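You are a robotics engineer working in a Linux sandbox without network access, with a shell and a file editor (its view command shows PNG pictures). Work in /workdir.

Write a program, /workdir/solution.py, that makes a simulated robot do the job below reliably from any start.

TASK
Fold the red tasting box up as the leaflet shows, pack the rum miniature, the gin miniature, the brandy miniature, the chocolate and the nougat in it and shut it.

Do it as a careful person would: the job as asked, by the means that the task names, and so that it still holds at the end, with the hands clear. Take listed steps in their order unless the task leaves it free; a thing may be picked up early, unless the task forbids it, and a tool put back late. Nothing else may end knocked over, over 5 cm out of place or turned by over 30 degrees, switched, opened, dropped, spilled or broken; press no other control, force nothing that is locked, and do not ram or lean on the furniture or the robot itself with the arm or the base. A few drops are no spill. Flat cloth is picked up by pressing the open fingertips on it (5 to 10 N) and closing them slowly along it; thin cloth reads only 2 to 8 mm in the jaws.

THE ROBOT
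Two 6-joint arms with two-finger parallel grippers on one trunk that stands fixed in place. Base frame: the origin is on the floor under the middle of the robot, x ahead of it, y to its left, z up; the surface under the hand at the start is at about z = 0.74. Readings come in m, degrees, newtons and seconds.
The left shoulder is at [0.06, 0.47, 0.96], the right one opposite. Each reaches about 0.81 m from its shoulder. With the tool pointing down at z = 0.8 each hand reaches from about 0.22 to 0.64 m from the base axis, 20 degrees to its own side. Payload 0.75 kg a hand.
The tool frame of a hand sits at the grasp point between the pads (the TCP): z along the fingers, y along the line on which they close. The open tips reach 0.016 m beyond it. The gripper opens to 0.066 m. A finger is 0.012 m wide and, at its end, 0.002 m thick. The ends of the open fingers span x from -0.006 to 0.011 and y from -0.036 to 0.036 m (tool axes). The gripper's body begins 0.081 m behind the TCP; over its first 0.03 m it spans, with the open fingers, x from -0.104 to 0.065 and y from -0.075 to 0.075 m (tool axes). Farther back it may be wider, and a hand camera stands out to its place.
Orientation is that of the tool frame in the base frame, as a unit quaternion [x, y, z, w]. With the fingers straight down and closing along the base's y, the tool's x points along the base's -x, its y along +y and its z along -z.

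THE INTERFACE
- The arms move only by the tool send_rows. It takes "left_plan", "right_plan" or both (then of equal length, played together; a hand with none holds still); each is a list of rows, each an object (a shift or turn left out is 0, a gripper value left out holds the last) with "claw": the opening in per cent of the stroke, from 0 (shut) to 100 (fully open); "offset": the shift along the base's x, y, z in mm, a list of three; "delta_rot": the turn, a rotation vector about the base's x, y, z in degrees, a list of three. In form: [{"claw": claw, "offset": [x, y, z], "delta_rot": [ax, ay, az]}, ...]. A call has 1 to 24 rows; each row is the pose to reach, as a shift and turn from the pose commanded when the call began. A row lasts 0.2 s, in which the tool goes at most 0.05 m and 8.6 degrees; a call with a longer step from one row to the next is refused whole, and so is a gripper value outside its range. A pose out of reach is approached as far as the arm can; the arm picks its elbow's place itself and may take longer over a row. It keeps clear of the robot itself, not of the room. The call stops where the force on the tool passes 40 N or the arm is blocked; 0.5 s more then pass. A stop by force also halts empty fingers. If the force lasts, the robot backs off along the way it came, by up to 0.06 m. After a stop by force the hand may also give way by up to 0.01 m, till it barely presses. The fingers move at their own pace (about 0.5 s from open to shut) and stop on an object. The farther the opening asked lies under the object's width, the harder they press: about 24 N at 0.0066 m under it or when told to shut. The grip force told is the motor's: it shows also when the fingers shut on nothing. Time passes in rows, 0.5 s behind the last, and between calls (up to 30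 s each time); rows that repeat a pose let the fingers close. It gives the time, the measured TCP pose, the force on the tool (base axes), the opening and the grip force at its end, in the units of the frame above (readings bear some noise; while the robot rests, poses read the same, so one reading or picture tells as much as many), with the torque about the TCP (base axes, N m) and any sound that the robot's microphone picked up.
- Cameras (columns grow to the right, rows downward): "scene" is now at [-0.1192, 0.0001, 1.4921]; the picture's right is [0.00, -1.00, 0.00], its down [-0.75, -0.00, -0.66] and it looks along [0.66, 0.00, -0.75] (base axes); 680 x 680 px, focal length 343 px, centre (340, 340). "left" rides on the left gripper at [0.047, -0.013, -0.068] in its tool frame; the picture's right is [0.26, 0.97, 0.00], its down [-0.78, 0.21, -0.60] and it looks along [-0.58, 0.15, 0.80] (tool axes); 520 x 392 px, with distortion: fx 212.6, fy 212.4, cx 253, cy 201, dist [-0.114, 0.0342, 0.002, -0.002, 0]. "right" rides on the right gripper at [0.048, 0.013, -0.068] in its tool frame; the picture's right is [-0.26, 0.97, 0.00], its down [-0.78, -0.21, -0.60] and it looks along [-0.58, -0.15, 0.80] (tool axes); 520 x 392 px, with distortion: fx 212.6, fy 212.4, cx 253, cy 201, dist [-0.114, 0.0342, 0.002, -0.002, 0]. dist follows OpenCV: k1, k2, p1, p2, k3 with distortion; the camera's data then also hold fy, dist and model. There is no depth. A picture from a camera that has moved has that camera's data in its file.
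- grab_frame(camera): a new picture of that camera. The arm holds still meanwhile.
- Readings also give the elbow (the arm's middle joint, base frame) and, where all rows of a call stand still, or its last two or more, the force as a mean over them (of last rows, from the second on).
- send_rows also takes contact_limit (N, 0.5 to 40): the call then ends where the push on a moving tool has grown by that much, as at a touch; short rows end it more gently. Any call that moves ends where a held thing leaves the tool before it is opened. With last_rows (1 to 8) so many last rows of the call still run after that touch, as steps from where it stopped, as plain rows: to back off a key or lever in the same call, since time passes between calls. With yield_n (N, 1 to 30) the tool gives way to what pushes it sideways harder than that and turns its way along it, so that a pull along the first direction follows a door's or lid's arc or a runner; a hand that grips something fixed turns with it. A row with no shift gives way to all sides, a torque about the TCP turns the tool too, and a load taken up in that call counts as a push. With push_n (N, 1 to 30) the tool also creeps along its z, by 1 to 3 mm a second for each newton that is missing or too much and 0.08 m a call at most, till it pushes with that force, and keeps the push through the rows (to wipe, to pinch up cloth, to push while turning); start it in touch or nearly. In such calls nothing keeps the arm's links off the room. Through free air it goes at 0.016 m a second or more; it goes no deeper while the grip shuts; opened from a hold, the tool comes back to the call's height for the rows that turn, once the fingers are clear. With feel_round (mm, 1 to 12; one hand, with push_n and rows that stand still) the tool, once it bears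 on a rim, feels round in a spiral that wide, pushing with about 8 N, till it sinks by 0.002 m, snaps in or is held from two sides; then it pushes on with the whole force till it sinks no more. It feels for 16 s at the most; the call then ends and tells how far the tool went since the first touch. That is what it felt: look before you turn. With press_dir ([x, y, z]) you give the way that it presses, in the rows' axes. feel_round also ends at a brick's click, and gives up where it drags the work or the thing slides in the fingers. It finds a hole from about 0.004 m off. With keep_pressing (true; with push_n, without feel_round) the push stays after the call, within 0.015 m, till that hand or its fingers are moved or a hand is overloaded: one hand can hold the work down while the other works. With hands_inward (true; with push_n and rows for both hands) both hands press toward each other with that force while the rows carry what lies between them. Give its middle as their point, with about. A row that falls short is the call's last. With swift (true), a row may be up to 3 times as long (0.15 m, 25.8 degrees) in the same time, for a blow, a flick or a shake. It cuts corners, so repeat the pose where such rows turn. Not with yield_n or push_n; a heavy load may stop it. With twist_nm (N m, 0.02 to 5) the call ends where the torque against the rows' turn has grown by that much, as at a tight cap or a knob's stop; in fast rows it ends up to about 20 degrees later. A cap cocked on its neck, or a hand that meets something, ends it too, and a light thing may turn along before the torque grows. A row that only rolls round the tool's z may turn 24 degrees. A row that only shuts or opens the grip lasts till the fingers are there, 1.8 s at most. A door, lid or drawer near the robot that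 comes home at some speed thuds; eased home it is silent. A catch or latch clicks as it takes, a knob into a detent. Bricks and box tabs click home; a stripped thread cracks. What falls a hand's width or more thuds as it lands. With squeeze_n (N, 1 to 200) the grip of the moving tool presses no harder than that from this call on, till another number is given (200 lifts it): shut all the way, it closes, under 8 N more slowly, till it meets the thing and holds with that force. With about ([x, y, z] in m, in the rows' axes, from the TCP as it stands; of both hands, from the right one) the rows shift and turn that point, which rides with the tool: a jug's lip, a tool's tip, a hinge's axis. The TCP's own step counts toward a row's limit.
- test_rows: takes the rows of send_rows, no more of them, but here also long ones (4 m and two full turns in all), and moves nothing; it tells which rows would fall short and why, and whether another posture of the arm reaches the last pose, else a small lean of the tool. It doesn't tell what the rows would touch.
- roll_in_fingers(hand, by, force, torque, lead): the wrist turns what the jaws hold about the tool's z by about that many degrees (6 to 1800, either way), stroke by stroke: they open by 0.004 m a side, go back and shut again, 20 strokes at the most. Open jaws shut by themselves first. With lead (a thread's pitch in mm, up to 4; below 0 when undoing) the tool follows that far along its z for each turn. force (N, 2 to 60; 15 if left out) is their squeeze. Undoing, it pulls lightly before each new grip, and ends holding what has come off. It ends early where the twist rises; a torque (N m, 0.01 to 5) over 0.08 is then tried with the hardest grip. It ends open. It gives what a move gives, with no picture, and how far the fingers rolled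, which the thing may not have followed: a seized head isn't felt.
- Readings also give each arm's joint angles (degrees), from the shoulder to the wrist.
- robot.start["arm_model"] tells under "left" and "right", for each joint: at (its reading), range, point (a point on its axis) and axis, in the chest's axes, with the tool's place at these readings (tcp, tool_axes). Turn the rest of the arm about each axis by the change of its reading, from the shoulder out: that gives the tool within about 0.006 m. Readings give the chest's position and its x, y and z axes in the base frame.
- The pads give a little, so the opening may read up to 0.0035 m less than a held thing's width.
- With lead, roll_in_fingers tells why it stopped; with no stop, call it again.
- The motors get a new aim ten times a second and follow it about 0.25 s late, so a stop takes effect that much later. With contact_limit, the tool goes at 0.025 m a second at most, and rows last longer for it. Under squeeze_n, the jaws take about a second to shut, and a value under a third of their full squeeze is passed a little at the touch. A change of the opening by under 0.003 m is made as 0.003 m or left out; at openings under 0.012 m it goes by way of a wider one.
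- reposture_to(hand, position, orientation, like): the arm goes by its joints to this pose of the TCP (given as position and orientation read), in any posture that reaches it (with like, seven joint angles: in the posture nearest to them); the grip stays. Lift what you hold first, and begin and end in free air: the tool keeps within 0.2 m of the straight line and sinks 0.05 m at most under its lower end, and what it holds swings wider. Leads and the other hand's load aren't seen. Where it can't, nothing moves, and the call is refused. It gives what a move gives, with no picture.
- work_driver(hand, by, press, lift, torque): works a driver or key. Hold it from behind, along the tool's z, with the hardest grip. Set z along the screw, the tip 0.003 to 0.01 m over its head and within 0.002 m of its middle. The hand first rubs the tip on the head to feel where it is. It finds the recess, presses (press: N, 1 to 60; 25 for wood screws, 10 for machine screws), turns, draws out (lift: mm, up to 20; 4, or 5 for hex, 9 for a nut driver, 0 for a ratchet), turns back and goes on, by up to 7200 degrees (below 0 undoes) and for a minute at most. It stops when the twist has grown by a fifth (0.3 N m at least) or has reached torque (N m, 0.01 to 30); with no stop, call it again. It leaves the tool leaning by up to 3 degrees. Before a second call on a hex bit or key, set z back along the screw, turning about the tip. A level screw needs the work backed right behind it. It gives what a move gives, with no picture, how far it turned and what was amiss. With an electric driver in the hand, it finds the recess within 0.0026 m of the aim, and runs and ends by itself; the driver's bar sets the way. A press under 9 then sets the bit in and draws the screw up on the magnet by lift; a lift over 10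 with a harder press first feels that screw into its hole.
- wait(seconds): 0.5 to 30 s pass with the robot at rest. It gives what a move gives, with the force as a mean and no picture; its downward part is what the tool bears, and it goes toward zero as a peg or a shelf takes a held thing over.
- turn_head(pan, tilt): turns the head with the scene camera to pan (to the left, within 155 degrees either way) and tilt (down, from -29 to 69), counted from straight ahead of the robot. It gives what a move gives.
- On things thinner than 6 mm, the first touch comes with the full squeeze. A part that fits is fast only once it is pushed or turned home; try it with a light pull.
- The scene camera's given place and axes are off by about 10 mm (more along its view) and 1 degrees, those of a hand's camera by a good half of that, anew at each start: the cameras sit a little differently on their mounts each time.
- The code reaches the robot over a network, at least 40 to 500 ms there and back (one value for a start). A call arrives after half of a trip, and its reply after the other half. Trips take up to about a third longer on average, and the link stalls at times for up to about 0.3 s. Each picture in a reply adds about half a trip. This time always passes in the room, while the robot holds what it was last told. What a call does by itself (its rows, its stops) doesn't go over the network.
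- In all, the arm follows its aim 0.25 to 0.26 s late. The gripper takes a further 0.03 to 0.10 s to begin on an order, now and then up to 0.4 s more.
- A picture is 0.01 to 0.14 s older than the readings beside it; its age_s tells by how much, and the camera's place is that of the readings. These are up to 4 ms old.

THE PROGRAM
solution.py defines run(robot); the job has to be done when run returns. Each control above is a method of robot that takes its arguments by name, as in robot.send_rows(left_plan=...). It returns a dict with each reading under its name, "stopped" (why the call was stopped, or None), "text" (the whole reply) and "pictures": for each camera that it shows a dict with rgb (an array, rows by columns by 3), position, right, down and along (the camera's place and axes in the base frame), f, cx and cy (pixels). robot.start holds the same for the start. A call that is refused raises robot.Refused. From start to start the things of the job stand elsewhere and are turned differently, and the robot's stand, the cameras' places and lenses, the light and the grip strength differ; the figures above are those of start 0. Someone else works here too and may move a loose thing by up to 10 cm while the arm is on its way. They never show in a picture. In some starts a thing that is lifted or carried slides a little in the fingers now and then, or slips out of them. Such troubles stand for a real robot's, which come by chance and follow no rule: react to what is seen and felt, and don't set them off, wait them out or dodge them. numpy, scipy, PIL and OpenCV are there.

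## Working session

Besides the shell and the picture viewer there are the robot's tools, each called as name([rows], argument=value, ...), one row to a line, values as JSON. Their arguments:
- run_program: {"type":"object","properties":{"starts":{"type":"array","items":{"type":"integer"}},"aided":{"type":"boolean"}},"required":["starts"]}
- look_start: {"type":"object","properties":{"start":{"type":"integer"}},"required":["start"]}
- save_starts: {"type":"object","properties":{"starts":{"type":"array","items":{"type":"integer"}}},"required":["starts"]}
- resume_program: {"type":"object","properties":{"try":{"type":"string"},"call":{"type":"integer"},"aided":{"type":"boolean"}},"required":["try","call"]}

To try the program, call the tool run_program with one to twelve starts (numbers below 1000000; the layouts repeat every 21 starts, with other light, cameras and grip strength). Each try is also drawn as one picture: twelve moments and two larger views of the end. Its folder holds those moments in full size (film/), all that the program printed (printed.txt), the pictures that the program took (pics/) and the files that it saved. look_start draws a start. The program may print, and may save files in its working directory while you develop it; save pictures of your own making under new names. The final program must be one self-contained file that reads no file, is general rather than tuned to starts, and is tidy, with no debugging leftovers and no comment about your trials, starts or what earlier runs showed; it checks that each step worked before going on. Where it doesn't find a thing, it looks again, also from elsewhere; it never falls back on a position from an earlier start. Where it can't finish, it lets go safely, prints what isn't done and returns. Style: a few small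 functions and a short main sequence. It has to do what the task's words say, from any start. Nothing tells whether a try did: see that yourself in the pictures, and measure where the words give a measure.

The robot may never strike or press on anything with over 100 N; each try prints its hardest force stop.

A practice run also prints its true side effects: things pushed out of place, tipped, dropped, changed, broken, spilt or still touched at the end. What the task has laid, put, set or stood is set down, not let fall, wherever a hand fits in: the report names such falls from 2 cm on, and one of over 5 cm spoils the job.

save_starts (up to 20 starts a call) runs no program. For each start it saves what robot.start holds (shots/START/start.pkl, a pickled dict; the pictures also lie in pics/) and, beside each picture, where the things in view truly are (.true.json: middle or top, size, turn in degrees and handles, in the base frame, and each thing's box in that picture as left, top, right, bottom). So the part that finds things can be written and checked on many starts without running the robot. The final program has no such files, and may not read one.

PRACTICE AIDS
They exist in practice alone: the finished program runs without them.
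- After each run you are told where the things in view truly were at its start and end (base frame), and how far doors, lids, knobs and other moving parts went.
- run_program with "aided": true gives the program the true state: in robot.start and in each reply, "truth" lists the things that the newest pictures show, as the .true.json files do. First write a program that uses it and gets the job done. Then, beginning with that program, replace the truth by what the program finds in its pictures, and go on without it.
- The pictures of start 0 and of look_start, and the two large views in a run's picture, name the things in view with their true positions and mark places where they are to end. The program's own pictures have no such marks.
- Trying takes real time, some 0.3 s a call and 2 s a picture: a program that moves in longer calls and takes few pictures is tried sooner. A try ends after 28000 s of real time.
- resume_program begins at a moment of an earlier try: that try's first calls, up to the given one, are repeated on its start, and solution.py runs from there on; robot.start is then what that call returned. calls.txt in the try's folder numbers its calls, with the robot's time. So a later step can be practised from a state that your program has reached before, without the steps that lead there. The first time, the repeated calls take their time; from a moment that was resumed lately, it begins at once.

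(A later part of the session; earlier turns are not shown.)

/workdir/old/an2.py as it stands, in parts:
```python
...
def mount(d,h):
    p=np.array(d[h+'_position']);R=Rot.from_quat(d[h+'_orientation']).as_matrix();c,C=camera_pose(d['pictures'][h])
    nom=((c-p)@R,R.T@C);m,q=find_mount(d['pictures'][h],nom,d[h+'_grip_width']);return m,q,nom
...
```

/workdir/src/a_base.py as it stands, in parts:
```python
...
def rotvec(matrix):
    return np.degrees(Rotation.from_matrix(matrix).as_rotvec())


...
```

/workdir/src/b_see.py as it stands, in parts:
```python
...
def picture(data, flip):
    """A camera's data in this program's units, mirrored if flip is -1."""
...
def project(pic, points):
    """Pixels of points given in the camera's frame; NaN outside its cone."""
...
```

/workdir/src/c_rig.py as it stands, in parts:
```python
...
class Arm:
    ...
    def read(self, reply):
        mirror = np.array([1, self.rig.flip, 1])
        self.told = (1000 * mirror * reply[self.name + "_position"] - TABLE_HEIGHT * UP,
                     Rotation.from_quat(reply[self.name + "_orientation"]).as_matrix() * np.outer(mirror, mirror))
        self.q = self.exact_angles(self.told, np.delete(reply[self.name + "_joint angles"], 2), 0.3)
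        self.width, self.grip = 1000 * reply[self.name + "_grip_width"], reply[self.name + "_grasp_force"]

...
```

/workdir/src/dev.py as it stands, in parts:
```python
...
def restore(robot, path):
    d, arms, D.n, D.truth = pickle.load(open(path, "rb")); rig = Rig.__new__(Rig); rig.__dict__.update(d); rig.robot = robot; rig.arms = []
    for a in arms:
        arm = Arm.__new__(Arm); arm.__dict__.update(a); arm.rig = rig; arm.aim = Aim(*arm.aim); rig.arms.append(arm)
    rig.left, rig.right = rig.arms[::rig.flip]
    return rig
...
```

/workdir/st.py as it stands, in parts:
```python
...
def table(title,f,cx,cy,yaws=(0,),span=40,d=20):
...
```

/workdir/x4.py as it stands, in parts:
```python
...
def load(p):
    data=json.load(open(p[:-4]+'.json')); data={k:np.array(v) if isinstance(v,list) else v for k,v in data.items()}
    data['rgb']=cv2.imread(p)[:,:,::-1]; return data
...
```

```bash
cd /workdir && cat > pic_at.py <<'E'
"""pic_at(run, n): the program's pictures grabbed at about dev call n -> list of paths"""
import glob
def grabs(run):
    calls=[l.split() for l in open(run+'/calls.txt')]; g=[int(c[0]) for c in calls if c[-1]=='grab_frame']
    pics=[p for p in sorted(glob.glob(run+'/pics/*.png'),key=lambda p:int(p.split('/')[-1].split('_')[0])) if not p.split('/')[-1].startswith('000_')]
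    return dict(zip(g,pics))
if __name__=='__main__':
    import sys,cv2,numpy as np
    ims=[]
    for a in sys.argv[1:]:
        r,n=a.split(':'); G=grabs('runs/'+r); p=G[min(G,key=lambda g:abs(g-int(n)))]; print(a,p); im=cv2.imread(p)
        ims.append(cv2.resize(im[170:470,140:540],(520,392)) if 'scene' in p else im[::-1,::-1])
    ims+=[ims[0]*0]*(-len(ims)%3 if len(ims)>3 else 0)
    cv2.imwrite('v/a.png',np.vstack([np.hstack(ims[i:i+3]) for i in range(0,len(ims),3)]))
E
python3 pic_at.py 083_start16:748 083_start16:760 083_start7:437; ./t5 083_start7 395 452 | cut -c1-200
```

```text
083_start16:748 runs/083_start16/pics/786_scene.png
083_start16:760 runs/083_start16/pics/798_scene.png
083_start7:437 runs/083_start7/pics/471_left.png
395 ro R[61 -69 42] e[1 -1 -3] F[-3 -4 6] w42.0 g1 | fr78 ri6 in104 ns84 fs84 ffe91 | 360 41 1 
396 ro R[61 -68 31] e[1 -1 -3] F[-4 -4 7] w39.5 g1 | fr83 ri8 in121 ns90 fs90 ffe89 | 360 41 1 
399 ro L[3 113 106] e[2 -1 1] F[3 -3 -2] | fr84 ri8 in122 nfe89 fs90 ffe89 | 360 41 1 
402 pinch_wall<latch R[60 -63 20] e[0 1 0] F[5 5 2] w36.7 g1 | fr87 ri8 in128 ns89 nfe89 fs89 ffe89 | 360 41 1 
403 pinch_wall<latch R[59 -68 13] e[-1 -2 -5] F[-3 -3 8] w8.0 g33 | fr91 ri57 in122 ba-3 li-2 fs90 ffe90 | 358 46 2 20
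404 pinch_wall<latch R[58 -67 13] e[-2 1 -4] F[-3 -2 8] w8.0 g32 | fr91 ri58 in121 ba-3 ns90 fs90 ffe90 | 358 49 2 15
405 pinch_wall<latch R[58 -66 13] e[-2 4 -2] F[-3 -2 7] w8.0 g33 | fr91 ri58 in121 ba-3 ns90 nfe90 fs90 ffe90 | 359 50 1 7
406 pinch_wall<latch R[57 -68 12] e[-3 5 -1] F[-4 -2 8] w8.0 g33 | fr90 ri59 in120 ba-1 ns90 nfe90 fs90 ffe90 | 358 47 1 1
407 pinch_wall<latch R[57 -68 12] e[-3 5 -2] F[-3 0 3] w8.8 g7 | fr90 ri59 in120 ns90 nfe90 fs90 ffe90 | 358 47 1 
408 press_tabs<latch L[-94 -21 88] e[-2 1 -1] F[-2 6 1] | fr90 ri60 in120 ns90 nfe90 fs90 ffe90 | 358 47 1 
410 FIT s 38/38 box [363.5 22.5 -0.3] err [5.5 -24.5 -1.3] fr90/90 ri55/60 in122/120 ns89/90 nfe89/90 fs89/90 ffe89/90
410 FIT L 0/0 box [363.5 22.5 -0.3] err [5.5 -24.5 -1.3] fr90/90 ri55/60 in122/120 ns89/90 nfe89/90 fs89/90 ffe89/90
413 press_tabs<latch L[-83 -56 11] e[-11 15 -43] F[0 -2 2] | fr90 ri60 in120 ns90 nfe90 fs90 ffe90 | 364 52 -4 
414 wait<press_tabs<latch L[-83 -56 10] e[-11 15 -44] F[0 -3 4] R[59 -71 12] e[-3 5 -2] F[-1 0 4] w9.5 g8 | fr90 ri60 in120 ns90 nfe90 fs90 ffe90 | 365 52 -4 
415 press_tabs<latch R[59 -71 2] e[-1 2 -6] F[-1 -1 8] w10.5 g6 | fr90 ri60 in120 ns90 nfe90 fs90 ffe90 | 365 52 -4 
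416 press_tabs<latch R[60 -71 15] e[0 1 -1] F[3 2 -3] w26.6 g2 | fr89 ri46 in114 ns88 nfe90 fs88 ffe90 | 371 49 -9 2
417 press_tabs<latch R[60 -68 64] e[0 4 1] F[2 5 -4] w10.1 g33 | fr91 ri58 in121 ba-1 ns89 nfe90 fs89 ffe90 | 373 57 -8 14
423 press_tabs<latch R[50 -79 25] e[-9 -6 -27] F[1 6 4] w10.1 g33 | fr90 ri60 in119 ba3 ns89 nfe90 fs89 ffe90 | 359 47 -7 5
424 wait<press_tabs<latch L[-90 -57 7] e[-18 14 -47] F[0 -4 1] R[50 -79 24] e[-10 -6 -28] F[0 5 3] w10.1 g33 | fr90 ri61 in119 ba3 ns89 nfe90 fs89 ffe90 | 359 47 -8 5
427 latch L[-91 115 100] e[1 -3 1] F[1 -5 -2] | fr52 ri34 in76 ns82 nfe87 fs83 ffe87 | 372 66 -20 
428 latch R[66 -69 31] e[6 -5 5] F[5 5 0] w50.8 g0 | fr11 ri38 in90 ba-1 ns82 nfe77 fs83 ffe86 | 373 89 -15 
429 pinch_wall<latch R[65 -69 24] e[5 -5 4] F[3 2 4] w37.1 g2 | fr16 ri36 in83 ba-2 ns82 nfe77 fs81 ffe64 | 369 100 -13 16
430 pinch_wall<latch R[65 -70 23] e[5 -4 4] F[-4 -4 15] w29.4 g30 | fr31 ri36 in73 ba-3 ns83 nfe77 fs75 ffe68 | 364 94 -11 31
431 pinch_wall<latch R[65 -70 23] e[4 -2 6] F[-5 -6 19] w27.3 g30 | fr32 ri39 in68 ba-3 ns83 nfe77 fs76 ffe65 | 364 93 -11 32
432 pinch_wall<latch R[64 -69 25] e[4 1 10] F[-5 -5 19] w25.2 g30 | fr34 ri39 in67 ba-3 ns83 nfe77 fs76 ffe66 | 364 93 -11 32
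433 pinch_wall<latch R[64 -68 26] e[4 5 12] F[-2 -3 17] w24.1 g27 | fr35 ri39 in67 ba-3 ns83 nfe77 fs76 ffe67 | 364 93 -11 32
434 pinch_wall<latch R[64 -68 25] e[3 5 12] F[2 4 12] w25.5 g8 | fr34 ri39 in68 ba-3 ns83 nfe77 fs76 ffe67 | 364 93 -11 32
435 press_tabs<latch L[-92 -21 89] e[0 1 0] F[-2 5 0] | fr38 ri33 in73 ba-3 ns82 nfe77 fs76 ffe69 | 363 89 -11 38
437 FAILED follow<press_tabs<latch the box is out of sight
440 set_down<withdraw R[64 -69 23] e[0 1 21] F[2 2 2] w25.2 g5 | fr39 ri33 in74 ba-3 ns82 nfe77 fs75 ffe69 | 363 89 -11 39 !! STOP r2 r: the force on the tool change
440 FAILED set_down<withdraw STOP r2 r: the force on the tool change
445 FIT s 190/323 box [387.5 91.3 -13.5] err [21.5 -14.7 -1.5] fr90 ri55 in122 ba-0/2 li-0/2 ns89/82 nfe88 fs88/75 ffe88
447 FIT s 167/300 box [386.9 91.1 -13.2] err [20.9 -14.9 -1.2] fr90 ri55 in122 ba-0/2 li-0/2 ns89/82 nfe88 fs88/75 ffe88
451 FIT s 127/221 box [350.9 2.2 -0.5] err [12.9 -24.8 -0.5] fr90 ri55 in122 ns89/82 nfe88 fs87/75 ffe88/70
ENDED the left arm is too short
```

View /workdir/v/a.png

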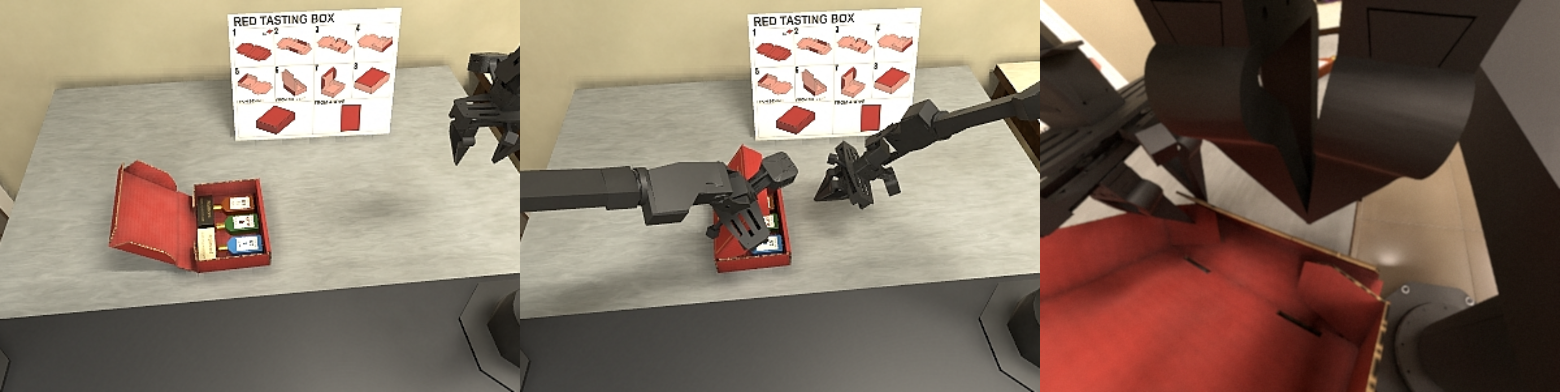

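```bash
cd /workdir && FIT=1 W=215 ./tr 083_start7 366 396 | sed -E 's/ (nbe|fbe|nfe|ffe)[0-9/]+//g'
```

```text
366 settle<astride R[-1 -165 10] e[-1 -1 -2] F[3 4 -2] w57.7 g0 | in29 ns82 fs83 | 356 44 1 
367 settle<astride R[-1 -166 11] e[-1 -2 -1] F[0 0 -3] w57.7 g0 | in29 ns82 fs83 | 356 44 1 
368 overbend R[4 -153 29] e[4 10 17] F[-2 -1 9] w7.7 g33 | ri4 in55 ns82 fs83 | 359 40 2 
369 overbend R[3 -116 26] e[3 2 9] F[0 -2 13] w1.8 g33 | ri2 in122 ns82 fs83 | 360 40 1 
370 wait<overbend R[3 -116 26] e[3 2 9] F[2 0 12] w1.8 g34 | ri2 in123 ns82 fs83 | 360 39 1 
371 overbend R[4 -131 33] e[4 -1 12] F[1 1 9] w1.8 g33 | in90 ns82 fs83 | 360 43 1 
372 let_go R[3 -130 38] e[-1 0 2] F[3 5 -2] w39.9 g0 | fr1 in72 ns82 fs83 | 360 44 1 
373 let_go R[3 -130 83] e[-1 0 2] F[-1 0 -3] w39.9 g0 | fr1 in72 ns82 fs83 | 360 44 1 
374 travel R[0 -151 63] e[0 -1 2] F[4 5 0] w49.7 g0 | fr1 in72 ns82 fs83 | 360 44 1 
376 FIT s 216/218 box [366.3 20.1 -0.5] err [6.3 -23.9 -1.5] in73/72 ns82/82 fs83/83
376 FIT R 7/28 box [366.3 20.2 -0.5] err [6.3 -23.8 -1.5] in78/72 ns82/82 fs83/83
377 travel<hold_down L[-1 15 80] e[-1 0 -3] F[0 1 2] w39.9 g0 | fr1 in72 ns82 fs83 | 360 44 1 
378 hold_down L[1 14 8] e[1 -1 1] F[-1 2 2] w39.9 g0 | fr1 in72 ns82 fs83 | 360 44 1 
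379 hold_down L[1 15 4] e[1 0 1] F[-4 6 18] w39.5 g0 | fr1 in72 ns82 fs83 | 360 44 1 
380 FIT s 166/166 box [366. 19.9 -0.6] err [6. -24.1 -1.6] in73/72 ns82/82 fs83/83
381 travel<raise_front R[-2 -152 59] e[-1 1 1] F[-3 -3 2] w43.7 g0 | fr1 in72 ns82 fs83 | 360 44 1 
382 astride<raise_front R[-1 -143 59] e[-1 1 1] F[-3 -5 0] w30.8 g0 | fr1 in72 fs83 | 360 44 1 
383 settle<astride R[0 -144 21] e[0 0 0] F[1 0 2] w30.8 g0 | fr1 in72 fs83 | 360 44 1 
384 raise_front R[1 -133 22] e[1 -2 0] F[-2 -6 3] w1.8 g33 | ri4 in86 fs83 | 360 42 1 
385 raise_front R[1 -98 69] e[1 -5 -3] F[-5 -9 -3] w1.8 g33 | fr63 ri-1 in39 fs83 | 360 41 1 
386 wait<raise_front L[2 14 3] e[1 -1 0] F[-3 4 18] w39.5 g0 R[1 -98 69] e[1 -4 -3] F[-4 -8 -3] w1.8 g33 | fr63 ri-1 in39 fs83 | 360 41 1 
387 raise_front R[1 -119 54] e[1 -1 -1] F[5 6 -3] w1.8 g33 | fr37 ri-1 in59 fs83 | 360 41 1 
388 let_go<raise_front R[1 -119 57] e[0 0 0] F[2 3 -3] w29.7 g0 | fr33 ri-1 in59 fs83 | 360 41 1 
389 let_go<raise_front R[0 -119 101] e[-1 0 -1] F[0 0 -2] w29.7 g0 | fr33 ri-1 in59 ns82 fs83 | 360 41 1 
390 travel<roll_over R[38 -166 122] e[-19 21 57] F[5 3 -1] w41.6 g0 | fr33 in59 ns82 fs83 | 360 41 1 
391 travel<roll_over R[59 -182 68] e[0 -1 -2] F[-4 -1 2] w41.6 g0 | fr33 ri-1 in59 ns82 fs83 | 360 41 1 
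392 roll_over R[60 -146 35] e[0 0 0] F[-3 -2 2] w41.6 g0 | fr33 ri-1 in59 ns82 fs83 | 360 41 1 
393 roll_over R[63 -86 54] e[3 -2 1] F[-4 -7 2] w42.0 g1 | fr68 ri2 in72 ns82 fs83 | 360 41 1 
394 roll_over R[63 -78 50] e[3 -3 -2] F[0 -4 -1] w42.0 g0 | fr72 ri3 in85 ns82 fs83 | 360 41 1 
395 roll_over R[61 -69 42] e[1 -1 -3] F[-3 -4 6] w42.0 g1 | fr78 ri6 in104 ns84 fs84 | 360 41 1 
396 roll_over R[61 -68 31] e[1 -1 -3] F[-4 -4 7] w39.5 g1 | fr83 ri8 in121 ns90 fs90 | 360 41 1 
ENDED the left arm is too short
```

```bash
cd /workdir && grep -E "FIT|=====" runs/083_start7/trace.txt | sed -E 's/ (nbe|fbe|nfe|ffe)[0-9/-]+//g; s/ +/ /g; s/\[ /[/g' | awk '$1+0>=100 && $1+0<=380 || /=====/' | cut -c1-170 | awk 'NR<70'
```

```text
===== 0 look the blank over call 0 flip 1
===== 1 make room call 35 flip 1
100 FIT s 283/284 box [455.9 -104. 31.6] err [3.9 -26. -1.4] [-3.2 3.7 9.7 1.4 0.2 -0.8]
===== 2 fold the sides up call 100 flip 1
104 FIT s 224/225 box [456. -103.5 31.7] err [4. -25.5 -1.3] [-3. 3.7 10. 1.4 0.3 -0.8]
108 FIT s 294/301 box [441.5 -116.6 3.1] err [3.5 -25.6 -1.9] [-2.4 3.3 10.4 1.4 0.3 -0.8]
113 FIT s 305/305 box [441.5 -116.9 3. ] err [3.5 -25.9 -2. ] [-2.3 3. 10.6 1.4 0.3 -0.8]
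113 FIT R 76/77 box [441.7 -117.1 3. ] err [3.7 -26.1 -2. ] [-1.8 -0.9 0.7 1.4 1.6 2.5 0.5 -12.6 -0.7]
125 FIT s 298/300 box [448.7 -113.8 4.3] err [3.7 -25.8 -1.7] ns8/8 [-2.1 2.7 10.9 1.4 0.3 -0.8]
125 FIT R 75/75 box [448.6 -113.9 4.3] err [3.6 -25.9 -1.7] ns7/8 [-1.8 -0.9 0.8 1.4 1.6 2.5 0.1 -12.8 -0.7]
129 FIT s 318/319 box [449. -113.8 4.3] err [4. -25.8 -1.7] ns7 [-1.8 2.7 10.9 1.4 0.3 -0.8]
133 FIT s 318/318 box [439.4 -117.1 2.6] err [4.4 -26.1 -1.4] ns7/8 [-1.7 2.7 11. 1.4 0.3 -0.8]
138 FIT s 290/290 box [439.3 -117.4 2.5] err [4.3 -26.4 -1.5] ns7/8 [-1.6 2.4 11.1 1.4 0.3 -0.8]
138 FIT R 72/72 box [439.3 -117.5 2.5] err [4.3 -26.5 -1.5] ns7/8 [-1.8 -0.9 0.7 1.4 1.5 2.5 0.3 -12.9 -0.8]
153 FIT s 254/254 box [442.4 -116.4 2.9] err [4.4 -26.4 -2.1] ns24/25 [-1.5 2.3 11.2 1.5 0.3 -0.8]
153 FIT R 73/73 box [442.3 -116.4 2.8] err [4.3 -26.4 -2.2] ns24/25 [-1.8 -0.9 0.7 1.3 1.5 2.5 0.4 -13. -0.9]
165 FIT s 231/242 box [448.7 -114.5 3.5] err [3.7 -26.5 -1.5] ns22/38 [-1.6 2.3 11.1 1.5 0.3 -0.8]
165 FIT R 70/70 box [448.6 -114.5 3.5] err [3.6 -26.5 -1.5] ns37/38 [-1.9 -0.9 0.7 1.3 1.5 2.5 0.2 -13.1 -0.8]
169 FIT s 259/262 box [448.9 -114.4 3.5] err [3.9 -26.4 -1.5] ns37/38 [-1.6 2.4 11.1 1.4 0.3 -0.8]
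173 FIT s 259/260 box [435.5 -117. 1.6] err [4.5 -26. -1.4] ns37/38 [-1.6 2.4 11.1 1.4 0.3 -0.8]
177 FIT s 244/245 box [435.3 -117. 1.6] err [4.3 -26. -1.4] ns37/38 [-1.7 2.5 11.1 1.4 0.3 -0.8]
177 FIT R 131/131 box [435.5 -117.1 1.6] err [4.5 -26.1 -1.4] ns37/38 [-1.9 -0.9 0.7 1.5 1.1 2.5 -0.6 -13.2 0.4]
192 FIT s 305/310 box [435. -111.1 2.4] err [4. -26.1 -1.6] ns82/82 [-1.7 2.3 11. 1.4 0.3 -0.8]
192 FIT R 184/203 box [435.1 -111.1 2.4] err [4.1 -26.1 -1.6] ns82/82 [-1.9 -0.9 0.6 1.5 1.1 2.5 -0.7 -13.2 0.3]
195 FIT s 367/369 box [435. -111.2 2.4] err [4. -26.2 -1.6] ns82/82 [-1.7 2.2 11.1 1.4 0.3 -0.8]
199 FIT s 128/135 box [343. -98.7 1. ] err [4. -23.7 -2. ] ns82/82 [-1.8 2.2 11.1 1.4 0.3 -0.8]
203 FIT s 193/199 box [342.6 -98.7 1. ] err [3.6 -23.7 -2. ] ns82/82 [-2. 2.2 11.1 1.4 0.3 -0.8]
203 FIT R 128/130 box [343. -98.6 1.1] err [4. -23.6 -1.9] ns82/82 [-1.9 -0.5 0.4 1.3 1.2 2.5 -2. -13.9 0.6]
217 FIT s 203/207 box [325.8 -96. -2.1] err [1.8 -23. -2.1] ns82/81 fs11/5 [-2.1 2.3 11.1 1.4 0.3 -0.8]
217 FIT R 148/149 box [328.1 -96.3 -1.5] err [4.1 -23.3 -1.5] ns82/81 fs6/5 [-1.9 -0.5 0.4 1.2 1.2 2.6 -2.8 -13.8 0.5]
229 FIT s 189/201 box [324. -95.4 -2.4] err [4. -22.4 -1.4] ns82/81 fs25/25 [-2.1 2.2 11.1 1.4 0.3 -0.8]
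229 FIT R 91/92 box [323.8 -95.4 -2.3] err [3.8 -22.4 -1.3] ns82/81 fs25/25 [-1.9 -0.5 0.4 1.2 1.2 2.6 -2.7 -13.9 0.5]
241 FIT s 185/192 box [318.3 -93.3 -3.1] err [4.3 -22.3 -2.1] ns82/81 fs28/39 [-2.2 2.3 11.1 1.4 0.3 -0.8]
241 FIT R 84/84 box [318.2 -93.3 -3.1] err [4.2 -22.3 -2.1] ns82/81 fs38/39 [-1.9 -0.5 0.4 1.2 1.1 2.6 -2.8 -13.8 0.5]
252 FIT s 188/195 box [327.1 -89.4 -3. ] err [4.1 -22.4 -2. ] ns82/81 fs81/83 [-2.4 2.3 11.1 1.4 0.3 -0.8]
252 FIT R 80/81 box [327.3 -89.5 -2.9] err [4.3 -22.5 -1.9] ns82/81 fs83/83 [-1.9 -0.5 0.4 1.2 1.2 2.6 -3. -13.7 0.5]
===== 3 fold the ears in call 252 flip 1
255 FIT s 157/163 box [327.9 -89.3 -2.8] err [4.9 -22.3 -1.8] ns82 fs83 [-2.5 2.3 11.1 1.4 0.3 -0.8]
259 FIT s 168/171 box [364.9 -4.4 -0.6] err [7.9 -24.4 -1.6] ns82 fs83 [-2.6 2.1 11.1 1.4 0.3 -0.8]
266 FIT s 143/146 box [364.7 -4.2 -0.6] err [7.7 -24.2 -1.6] ns82 fs83/83 [-2.7 2. 11.1 1.5 0.3 -0.8]
266 FIT R 86/92 box [364.5 -4.3 -0.6] err [7.5 -24.3 -1.6] ns82 fs83/83 [-1.9 -0.5 0.4 1.2 1.1 2.6 -2.9 -13.5 0.5]
277 FIT s 111/111 box [363.9 -5.3 -0.7] err [6.9 -23.3 -1.7] ns82/81 fs83 [-2.8 1.9 11.1 1.5 0.3 -0.8]
277 FIT R 18/38 box [363.9 -5.4 -0.7] err [6.9 -23.4 -1.7] ns82/81 fs83 [-1.9 -0.5 0.4 1.3 1.1 2.6 -2.8 -13.6 -0.3]
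294 FIT s 153/156 box [361.6 -5.1 -1. ] err [6.6 -24.1 -2. ] ns82 fs83/83 [-3. 1.8 11.2 1.5 0.3 -0.8]
294 FIT L 0/14 box [361.6 -5.1 -1. ] err [6.6 -24.1 -2. ] ns82 fs83/83 [0.8 0.1 -0.3 -1.4 0.4 -4.1 -1. 1.6 -3.9]
305 FIT s 101/111 box [369.6 -9.7 -2.8] err [6.6 -23.7 -1.8] ns82/82 fs83 [-3.1 1.7 11.2 1.5 0.3 -0.8]
305 FIT L 2/9 box [369.6 -9.7 -2.8] err [6.6 -23.7 -1.8] ns82/82 fs83 [0.8 0.1 -0.3 -1.4 0.4 -4.1 -0.9 1.6 -3.9]
313 FIT s 102/105 box [369.2 -9.8 -2.8] err [6.2 -23.8 -1.8] ns82/80 fs83 [-3.2 1.7 11.2 1.5 0.3 -0.8]
313 FIT L 1/11 box [369.2 -9.8 -2.8] err [6.2 -23.8 -1.8] ns82/80 fs83 [0.8 0.1 -0.3 -1.4 0.4 -4.1 -0.9 1.6 -3.9]
326 FIT s 322/324 box [387.6 -21.1 -5.7] err [5.6 -25.1 -1.7] ns82 fs83 [-3.2 1.5 11.2 1.5 0.3 -0.8]
===== 4 roll the front wall over call 326 flip 1
329 FIT s 290/293 box [387.5 -21.1 -5.8] err [5.5 -25.1 -1.8] ns82 fs83 [-3.2 1.5 11.3 1.5 0.3 -0.8]
333 FIT s 179/182 box [360.1 5.2 -0.6] err [6.1 -23.8 -1.6] ns82 fs83 [-3.3 1.5 11.3 1.5 0.3 -0.8]
349 FIT s 195/212 box [361. 12.8 -0.2] err [6. -24.2 -1.2] in20/18 ns82/82 fs83/83 [-3.4 1.4 11.3 1.5 0.3 -0.8]
349 FIT R 18/45 box [361. 12.8 -0.2] err [6. -24.2 -1.2] in21/18 ns82/82 fs83/83 [-1.9 -0.5 0.4 1.3 1.1 2.6 -3.6 -13.3 -0.2]
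361 FIT s 195/210 box [362.7 20. -0.6] err [6.7 -24. -1.6] in27/29 ns82/82 fs83/83 [-3.5 1.2 11.3 1.5 0.4 -0.7]
361 FIT R 18/42 box [362.7 20. -0.6] err [6.7 -24. -1.6] in32/29 ns82/82 fs83/83 [-1.9 -0.5 0.4 1.3 1.1 2.5 -3.8 -13.1 -0.3]
376 FIT s 216/218 box [366.3 20.1 -0.5] err [6.3 -23.9 -1.5] in73/72 ns82/82 fs83/83 [-3.6 0.9 11.4 1.5 0.4 -0.7]
376 FIT R 7/28 box [366.3 20.2 -0.5] err [6.3 -23.8 -1.5] in78/72 ns82/82 fs83/83 [-1.9 -0.5 0.4 1.3 1. 2.5 -3.9 -13.1 -0.3]
380 FIT s 166/166 box [366. 19.9 -0.6] err [6. -24.1 -1.6] in73/72 ns82/82 fs83/83 [-3.8 0.9 11.3 1.5 0.4 -0.7]
```

```bash
cd /workdir && grep -E "FIT|SIGHT|SURVEY" runs/083_start7/trace.txt | sed -E 's/ +/ /g; s/\[ /[/g' | awk '$1+0<=100' | cut -c1-170; echo; for r in runs/08[023]_*; do echo -n "${r#runs/} "; grep FIT $r/trace.txt | awk '$1+0<=35' | sed -E 's/ +/ /g; s/\[ /[/g' | awk '{printf "%s%s ", $3, $4}' | sed -E 's/s[0-9/]+ //g'; grep FIT $r/trace.txt | awk '$1+0<=35' | tail -1 | sed -E 's/.*err//; s/ +/ /g' | cut -c1-20; done
```

```text
3 FIT s 283/283 box [458.2 -115.5 32.3] err [6.2 -37.5 -0.7] [-3.4 -7.1 6.7 1.1 0.1 -0.4]
5 FIT s 282/282 box [458. -115. 32.2] err [6. -37. -0.8] [-2.6 -8.4 8.5 1.2 0.2 -0.5]
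6 FIT L 135/170 box [459.2 -112.1 32.2] err [7.2 -34.1 -0.8] [1.2 0.2 0.1 -2. -0.2 -3. -0.8 -1.8 -0.2]
8 FIT L 32/54 box [458.5 -112.1 32.4] err [6.5 -34.1 -0.6] [1.1 0.7 -0.1 -1.7 -0.4 -3.3 -0.4 -1.6 -0.6]
10 FIT L 27/43 box [459.2 -112.7 32.1] err [7.2 -34.7 -0.9] [0.9 0.8 -1.3 -1.5 0.7 -3.7 -0.8 -1.5 -4. ]
13 FIT L 71/103 box [458.4 -111.7 32.2] err [6.4 -33.7 -0.8] [1. 0.6 -0.9 -1.3 0.6 -3.4 -0.5 -2.3 -3.2]
15 FIT L 112/158 box [458. -110.3 32. ] err [6. -32.3 -1. ] [0.7 0.2 -0.5 -1.3 0.4 -4. -0.4 -3.9 -3.7]
18 FIT L 15/42 box [457.9 -110.1 32. ] err [5.9 -32.1 -1. ] [0.7 0.2 -0.5 -1.4 0.4 -4. -0.3 -4. -3.5]
21 FIT s 283/284 box [457.8 -110.1 31.9] err [5.8 -32.1 -1.1] [-2. -4. 9.1 1.4 0.2 -0.6]
22 FIT R 243/244 box [457.9 -105.8 32.1] err [5.9 -27.8 -0.9] [-2.8 -0.8 0.4 0.9 2. 1.7 1. -6.2 0.7]
24 FIT R 172/174 box [456.9 -103.9 31.8] err [4.9 -25.9 -1.2] [-2.1 -0.7 0.7 1.1 1.3 2.5 0.8 -11. 1.6]
26 FIT R 221/226 box [456.5 -103.7 31.6] err [4.5 -25.7 -1.4] [-1.8 -0.6 0.4 1. 1.7 2.8 0.9 -12. -0.3]
29 FIT R 199/207 box [456.1 -103.8 31.6] err [4.1 -25.8 -1.4] [-1.8 -0.8 0.6 1.4 1.5 2.7 1.1 -12. -0.3]
31 FIT R 178/183 box [456.1 -103.8 31.6] err [4.1 -25.8 -1.4] [-1.8 -0.8 0.6 1.3 1.4 2.8 1.3 -12.7 -0.4]
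34 FIT R 181/184 box [455.9 -103.9 31.6] err [3.9 -25.9 -1.4] [-1.8 -0.9 0.8 1.4 1.6 2.8 1.3 -13. -0.6]
36 SURVEY rum [370. -421. 240.] err [-5. -24.] gin [589. -410.5 15. ] err [-4. -28.5] bran [496. -506.5 355. ] err [-6. -26.5] choc [437.5 314.5 0. ] err [16.5 -26.5] nou
38 SIGHT gin miniature [589. -407.5 14. 0. ] moved [0. 3. -1.] err [-4. -25.5 -1. ] score 2.00 tilt 0
51 SIGHT gin miniature [575. -425. 90. 0.] moved [0. 0. 0.] err [-4. -24. -2.] score 2.03 tilt 0
55 SIGHT none chocolate [437.5 314.5 0. 0. ] true [395. 392. 7. 9.]
60 SURVEY choc [404.5 382. 5. ] err [17.5 -26. ]
63 SIGHT chocolate [394.5 407. 6. 0. ] moved [-10. 25. 1.] err [7.5 -1. 0. ] score 1.23 tilt 0
66 SIGHT chocolate [388.5 406. 6. 0. ] moved [-6. -1. 0.] err [1.5 -2. 0. ] score 1.60 tilt 0
77 SIGHT chocolate [325. 429. 270. 0.] moved [0. 4. 0.] err [1. 2. 360.] score 1.40 tilt 0
80 SIGHT nougat [543.5 288.5 90. 0. ] moved [-17. 16. 0.] err [1.5 -11.5 179. ] score 1.46 tilt 0
82 SIGHT nougat [542.5 291.5 90. 0. ] moved [-1. 3. 0.] err [0.5 -8.5 179. ] score 1.71 tilt 0
98 SIGHT nougat [408. 425. 90. 0.] moved [3. 0. 0.] err [3. -6. 180.] score 1.82 tilt 0
100 FIT s 283/284 box [455.9 -104. 31.6] err [3.9 -26. -1.4] [-3.2 3.7 9.7 1.4 0.2 -0.8]

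080_start0 R256/256 R192/210 R153/154 R170/173 R160/163 R161/179 L259/261 L53/55 L162/168 L157/161 L239/243 L126/133  [ 0.3 -11.1 -1.2] [
080_start1 L290/290 L195/200 L225/230 L259/262 L221/223 L163/166 R300/303 R185/188 R191/193 R199/201 R165/165 R147/156  [ 2.4 -2.1 -0.5] [ 
080_start13 L258/259 L102/115 L163/167 L192/196 L178/179 L135/165 R184/200 R93/108 R140/146 R234/246 R157/161 R127/129  [ 3.3 -10.3 -0.7] [
080_start2 L279/281 L117/121 L181/185 L237/240 L224/228 L109/111 R245/246 R171/173 R176/178 R218/220 R177/178 R165/168  [-1.5 -7.7 -0.5] [-
080_start5 L319/319 L219/221 L235/238 L289/296 L225/227 L156/166 R317/319 R226/228 R233/236 R214/215 R182/182 R169/172  [ 1.1 1.6 -0. ] [ 0
080_start9 L214/214 L55/55 L172/174 L134/141 L231/233 L77/77 R35/68 R126/146 R89/123 R156/158 R126/130 R169/172  [5.5 8.1 0.4] [-2.9
082_start12 L267/269 L201/202 L183/194 L192/196 L207/220 L149/149 R301/302 R120/121 R177/177 R215/218 R256/260 R118/120  [ 6. -3.9 -0.3] [ 0
082_start14 L342/343 L88/90 L167/167 L182/246 L310/312 L75/91 R226/226 R251/275 R144/165 R179/192 R190/194 R191/219  [8.1 5. 0.7] [ 0.1 
082_start15 L284/296 L225/230 L255/261 L245/248 L162/163 L175/176 R280/280 R179/182 R245/246 R289/292 R244/247 R94/97  [-5.2 -7.5 -0.2] [ 
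082_start16 L318/319 L170/185 L270/277 L312/315 L225/230 L94/97 R254/256 R245/250 R259/265 R225/228 R143/144 R179/182  [-1.8 2.3 0.5] [ 0.
082_start21 R264/264 R201/203 R160/173 R198/200 R146/150 R174/177 L268/268 L72/76 L182/185 L116/161 L238/242 L138/141  [-4.9 2.2 -0.7] [-0
082_start26 L308/308 L200/203 L248/253 L281/288 L236/240 L162/166 R285/286 R219/223 R221/225 R201/203 R190/191 R187/197  [-5.5 1.3 0.1] [ 0.
082_start29 L316/318 L226/229 L225/229 L248/253 L210/213 L151/152 R320/323 R223/225 R260/262 R211/218 R198/201 R123/131  [-6.1 -6.8 -0.6] [-
082_start31 L217/219 L127/128 L146/152 L161/165 L171/176 L111/113 R252/253 R121/126 R166/170 R172/173 R184/185 R95/95  [-2.9 3.7 0.2] [ 0.
082_start32 L273/274 L117/119 L149/152 L224/226 L228/233 L184/188 R281/282 R142/144 R150/158 R237/240 R185/193 R152/161  [ 2. -3.4 0.5] [-0.
082_start7 L136/170 L31/54 L84/170 L73/161 L82/116 L7/45 R245/246 R167/170 R219/223 R198/210 R179/185 R179/184  [ 1.4 -25.3 -0.9] [
083_start14 L345/346 L90/92 L167/168 L189/246 L312/313 L90/92 R224/224 R244/282 R146/164 R178/190 R190/194 R189/219  [8.3 5.4 0.8] [ 0.1
083_start16 L311/312 L179/185 L265/270 L312/314 L225/229 L95/98 R252/254 R257/258 R258/263 R224/227 R145/146 R181/183  [-1.6 2.5 0.5] [ 0.
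083_start17 L262/264 L160/163 L119/123 L190/195 L193/197 L211/214 R272/274 R127/129 R219/227 R218/219 R293/295 R112/112  [-3.6 2.2 0.6] [-0.
083_start18 R281/281 R165/166 R287/288 R280/282 R224/225 R85/87 L251/254 L254/256 L279/281 L224/229 L147/149 L184/186  [ 2.9 -5.5 -0.9] [ 
083_start19 L282/282 L207/211 L181/187 L217/219 L233/237 L169/171 R307/308 R144/147 R208/214 R234/237 R225/228 R126/126  [-1.8 9.6 -0.2] [ 1
083_start20 L269/272 L188/189 L251/258 L249/253 L234/237 L186/193 R303/305 R187/208 R262/266 R245/247 R170/172 R133/134  [-7.8 -7.4 -0.4] [-
083_start24 L266/266 L169/171 L155/157 L231/235 L201/204 L159/170 R259/261 R165/166 R185/188 R278/281 R255/256 R100/100  [0.3 1.8 0.4] [ 0.8
083_start25 L327/328 L197/200 L244/250 L266/269 L220/223 L148/159 R302/304 R239/242 R276/279 R235/237 R170/170 R146/152  [-6. -7. -0.4] [-0.
083_start32 L271/272 L119/120 L153/155 L220/224 L230/235 L182/185 R282/283 R138/141 R147/155 R236/242 R188/191 R154/162  [ 1.9 -3.5 0.5] [-0
083_start7 L135/170 L32/54 L27/43 L71/103 L112/158 L15/42 R243/244 R172/174 R221/226 R199/207 R178/183 R181/184  [ 3.9 -25.9 -1.4] [
```

```bash
cd /workdir && cat > x8.py <<'E'
exec(open('x4.py').read().replace("if __name__=='__main__':\n  run","if 0:\n  run"))
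for run in sorted(glob.glob('runs/08[023]_*')):
    rig=restore(None,run+'/ck0.pkl'); s=run[5:]
    for a in rig.arms: s+=f'  {a.name[0]} {a.mount[0]-a.nominal[0]} {rotvec(a.mount[1]@a.nominal[1].T)} tb{a.table[1]:.0f}'
    print(s)
run='runs/083_start7'; rig=restore(None,run+'/ck0.pkl'); a=rig.arms[0]
pic=picture(load(run+'/pics/000_left.png'),rig.flip); im=np.uint8(pic.rgb[...,::-1]).copy()
pts=[]
for s in (1,-1):
    for p,q,n in (((15.28, 15.09, -14), (9.11, 2.37, 16), 20), ((9.11, 0, 16), (-0.57, 0, 16.05), 4),((-0.57, 0, 16.05), (-18.57, 4.95, -34), 25)):
        p,q=((e+Y*65.9/2)*[1,s,1] for e in (p,q)); pts+=[p+(q-p)*(i+.8)/(n+.6) for i in range(n)]
for u in project(pic,(pts-a.mount[0])@a.mount[1]): cv2.circle(im,tuple((u*16).astype(int).tolist()),12,(0,255,0),-1,cv2.LINE_AA,4)
ims=[im[::-1,::-1]]+[cv2.imread(f'{run}/{n:04d}_L.jpg') for n in (6,8,10,13,15)]
cv2.imwrite('v/a.png',np.vstack([np.hstack(ims[:3]),np.hstack(ims[3:])]))
E
python3 x8.py
```

```text
080_start0  l [0.  0.5 1.2] [-0.   0.2 -0. ] tb124  r [-3.9 -6.8  2.5] [ 0.2  0.  -0.5] tb131
080_start1  l [-2.8 -3.2 10.6] [-0.  -0.1  0.1] tb148  r [-4.4  0.3  3.8] [ 0.2 -0.  -0.1] tb153
080_start13  l [ 2.7 -1.   7.2] [ 0.2  0.2 -0.1] tb126  r [ 0.8  5.5 -4. ] [ 0.2 -0.1 -0. ] tb143
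080_start2  l [ 2.7  1.7 -4.5] [-0.3  0.1  0.1] tb117  r [ 0.8 10.1 -2.3] [-0.  -0.1 -0.2] tb139
080_start5  l [-2.2 -1.1  3.4] [-0.3  0.1  0.4] tb112  r [-3.1 -3.4  8.8] [ 0.1  0.1 -0.2] tb121
080_start9  l [-4.7  0.6  1.7] [-0.2  0.1  0.5] tb113  r [ 2.3  1.4 -0.9] [ 0.1 -0.1 -0. ] tb117
082_start12  l [-4.3  0.8  2.9] [-0.   0.1  0.2] tb126  r [ 8.4  1.4 -1.2] [-0.3  0.1  0.2] tb116
082_start14  l [-6.4  2.1  9.6] [ 0.2  0.  -0.3] tb168  r [ 0.5 -2.1  2.9] [-0.4  0.1  0.5] tb169
082_start15  l [2.1 1.9 4.4] [-0.2 -0.1  0.1] tb161  r [ 2.6 -0.7 -4.6] [ 0.1 -0.2  0.1] tb183
082_start16  l [ 7.1  3.2 -9.2] [-0.3  0.1  0.2] tb113  r [ 1.7 -0.5 -3.4] [ 0.2 -0.1 -0.1] tb127
082_start21  l [10.1  0.1 -2.9] [ 0.3  0.1 -0.4] tb126  r [-2.2 -3.5  8.1] [-0.1  0.2  0.4] tb142
082_start26  l [ 7.2 -5.4 -2.2] [ 0.1  0.1 -0.2] tb125  r [-3.4  6.7  0.3] [-0.3 -0.   0.1] tb122
082_start29  l [-7.3  4.   3.5] [-0.1 -0.1 -0.3] tb120  r [-7.  -0.6  3.6] [ 0.2 -0.1  0.1] tb143
082_start31  l [-6.2  4.7  2.7] [-0.3  0.   0.3] tb115  r [ 1.9 -0.5 -1.9] [ 0.3  0.1 -0.3] tb152
082_start32  l [4.2 2.1 1.8] [-0.3  0.1  0.3] tb141  r [ 2.4 -0.3  3.8] [-0.3  0.2  0.4] tb142
082_start7  l [ 5.6  2.  -3.5] [-0.1  0.2 -0.1] tb131  r [-4.2  7.5 -2.4] [-0.  -0.1  0.4] tb116
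083_start14  l [-6.4  2.1  9.6] [ 0.2  0.  -0.3] tb168  r [ 0.5 -2.1  2.9] [-0.4  0.1  0.5] tb169
083_start16  l [ 7.1  3.2 -9.2] [-0.3  0.1  0.2] tb113  r [ 1.7 -0.5 -3.4] [ 0.2 -0.1 -0.1] tb127
083_start17  l [-2.1  0.9  5.6] [ 0.1 -0.  -0. ] tb162  r [ 1.4 -0.6  8.3] [-0.1  0.1  0.3] tb147
083_start18  l [ 2.1 -8.1  8. ] [0.3 0.  0.1] tb126  r [ 4.  -4.8 -8.3] [ 0.2  0.1 -0.2] tb165
083_start19  l [ 3.7  3.7 -6.4] [ 0.1 -0.1 -0.2] tb129  r [-0.   0.7  1.2] [-0.1  0.2  0. ] tb177
083_start20  l [ 3.4 -0.3 -8.4] [-0.2 -0.2  0.1] tb124  r [ 1.3 -2.5  3.3] [0.  0.2 0.1] tb137
083_start24  l [-2.6 -0.4 -1.8] [-0.2  0.  -0.2] tb104  r [-8.5 -1.7  3.1] [-0.2 -0.2  0.2] tb144
083_start25  l [-0.3  7.5  0.5] [-0.1  0.2 -0.3] tb151  r [ 2.   0.5 -2.8] [-0.1 -0.2 -0.1] tb151
083_start32  l [4.2 2.1 1.8] [-0.3  0.1  0.3] tb141  r [ 2.4 -0.3  3.8] [-0.3  0.2  0.4] tb142
083_start7  l [ 5.6  2.  -3.5] [-0.1  0.2 -0.1] tb131  r [-4.2  7.5 -2.4] [-0.  -0.1  0.4] tb116
```

View /workdir/v/a.png

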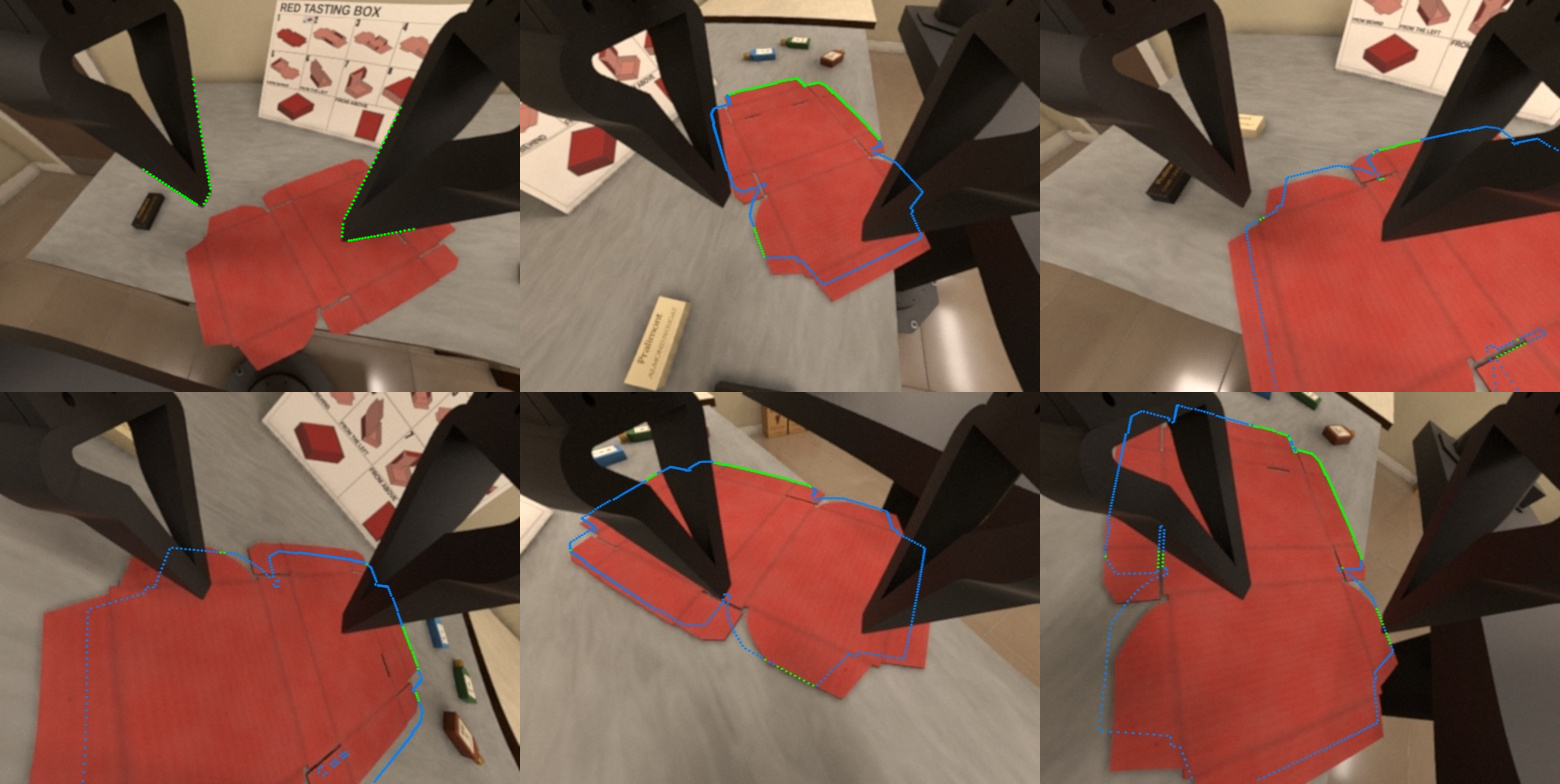

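```bash
cd /workdir && cat > outl.py <<'E'
"""python3 outl.py GLOB : box fits that deviate from the run's median error"""
import sys,glob,re,numpy as np
for f in sorted(glob.glob(f'runs/{sys.argv[1]}_*/trace.txt')):
    R=[]; st=0; last=''
    for l in open(f):
        w=l.split()
        if w[0]=='=====': st=int(w[1])
        m=re.search(r'FIT (\w) (\d+)/(\d+) box \[(.*?)\] err \[(.*?)\]',l)
        if m and st>0: R.append((int(w[0]),st,m[1],int(m[2]),int(m[3]),np.array(m[5].split(),float),last))
        elif len(w)>1 and not m: last=w[1].split('<')[-2:]
    if not R: continue
    R=[r for i,r in enumerate(R) if i+1==len(R) or R[i+1][0]!=r[0]]
    med=np.median([r[5] for r in R],0)
    out=[f"{r[0]}[{r[1]}]{r[2]}{r[3]}/{r[4]}:{np.round(r[5]-med).astype(int).tolist()}".replace(' ','') for r in R if np.hypot(*(r[5]-med)[:2])>4 or abs(r[5][2]-med[2])>2]
    print(f.split('/')[1],np.round(med,1),*out[:8])
E
python3 outl.py '08[023]'
```

```text
080_start0 [  1.9 -11.6  -0.9] 862[8]s232/276:[0,32,0]
080_start1 [ 0.4 -2.3 -0.1]
080_start13 [  4.8 -11.4  -0.4]
080_start2 [-0.8 -7.5 -0.5] 770[7]s185/427:[-2,6,4]
080_start5 [ 1.1  1.5 -0.1] 403[4]L2/4:[12,7,1]
080_start9 [1.3 8.  0.6]
082_start12 [ 4.7 -4.4  0.2]
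082_start15 [-7.3 -7.1 -0.3] 96[2]s132/180:[2,22,0]
082_start21 [-4.8  1.6 -0.1]
082_start26 [-9.   0.8 -0.1] 128[2]R170/173:[4,0,0] 156[2]s371/375:[4,0,0] 200[2]R75/75:[4,0,0]
082_start29 [-6.5 -6.4 -0.5]
082_start31 [-3.2  4.4  0.3]
082_start32 [ 1.6 -3.   0. ]
082_start7 [  1.5 -25.2  -0.8]
083_start14 [5.7 4.6 0.7]
083_start16 [-0.5  2.1  0.2] 767[8]s98/294:[-14,124,30]
083_start17 [-2.   3.3  0.6]
083_start18 [ 1.3 -4.8 -0.3] 94[2]s143/197:[0,19,0]
083_start19 [-1.3  8.8  0.4]
083_start20 [-7.8 -6.5 -0.7]
083_start24 [-0.1  1.   0.3]
083_start25 [-3.8 -7.  -0.5]
083_start32 [ 1.2 -3.2  0. ]
083_start7 [  4.4 -24.4  -1.6] 445[4]s190/323:[17,10,0] 447[4]s167/300:[16,10,0] 451[4]s127/221:[8,0,1] 487[4]L0/0:[-55,2,-11] 512[4]L1/1:[-73,-1,-13] 537[4]L0/0:[-43,-6,-7]
```

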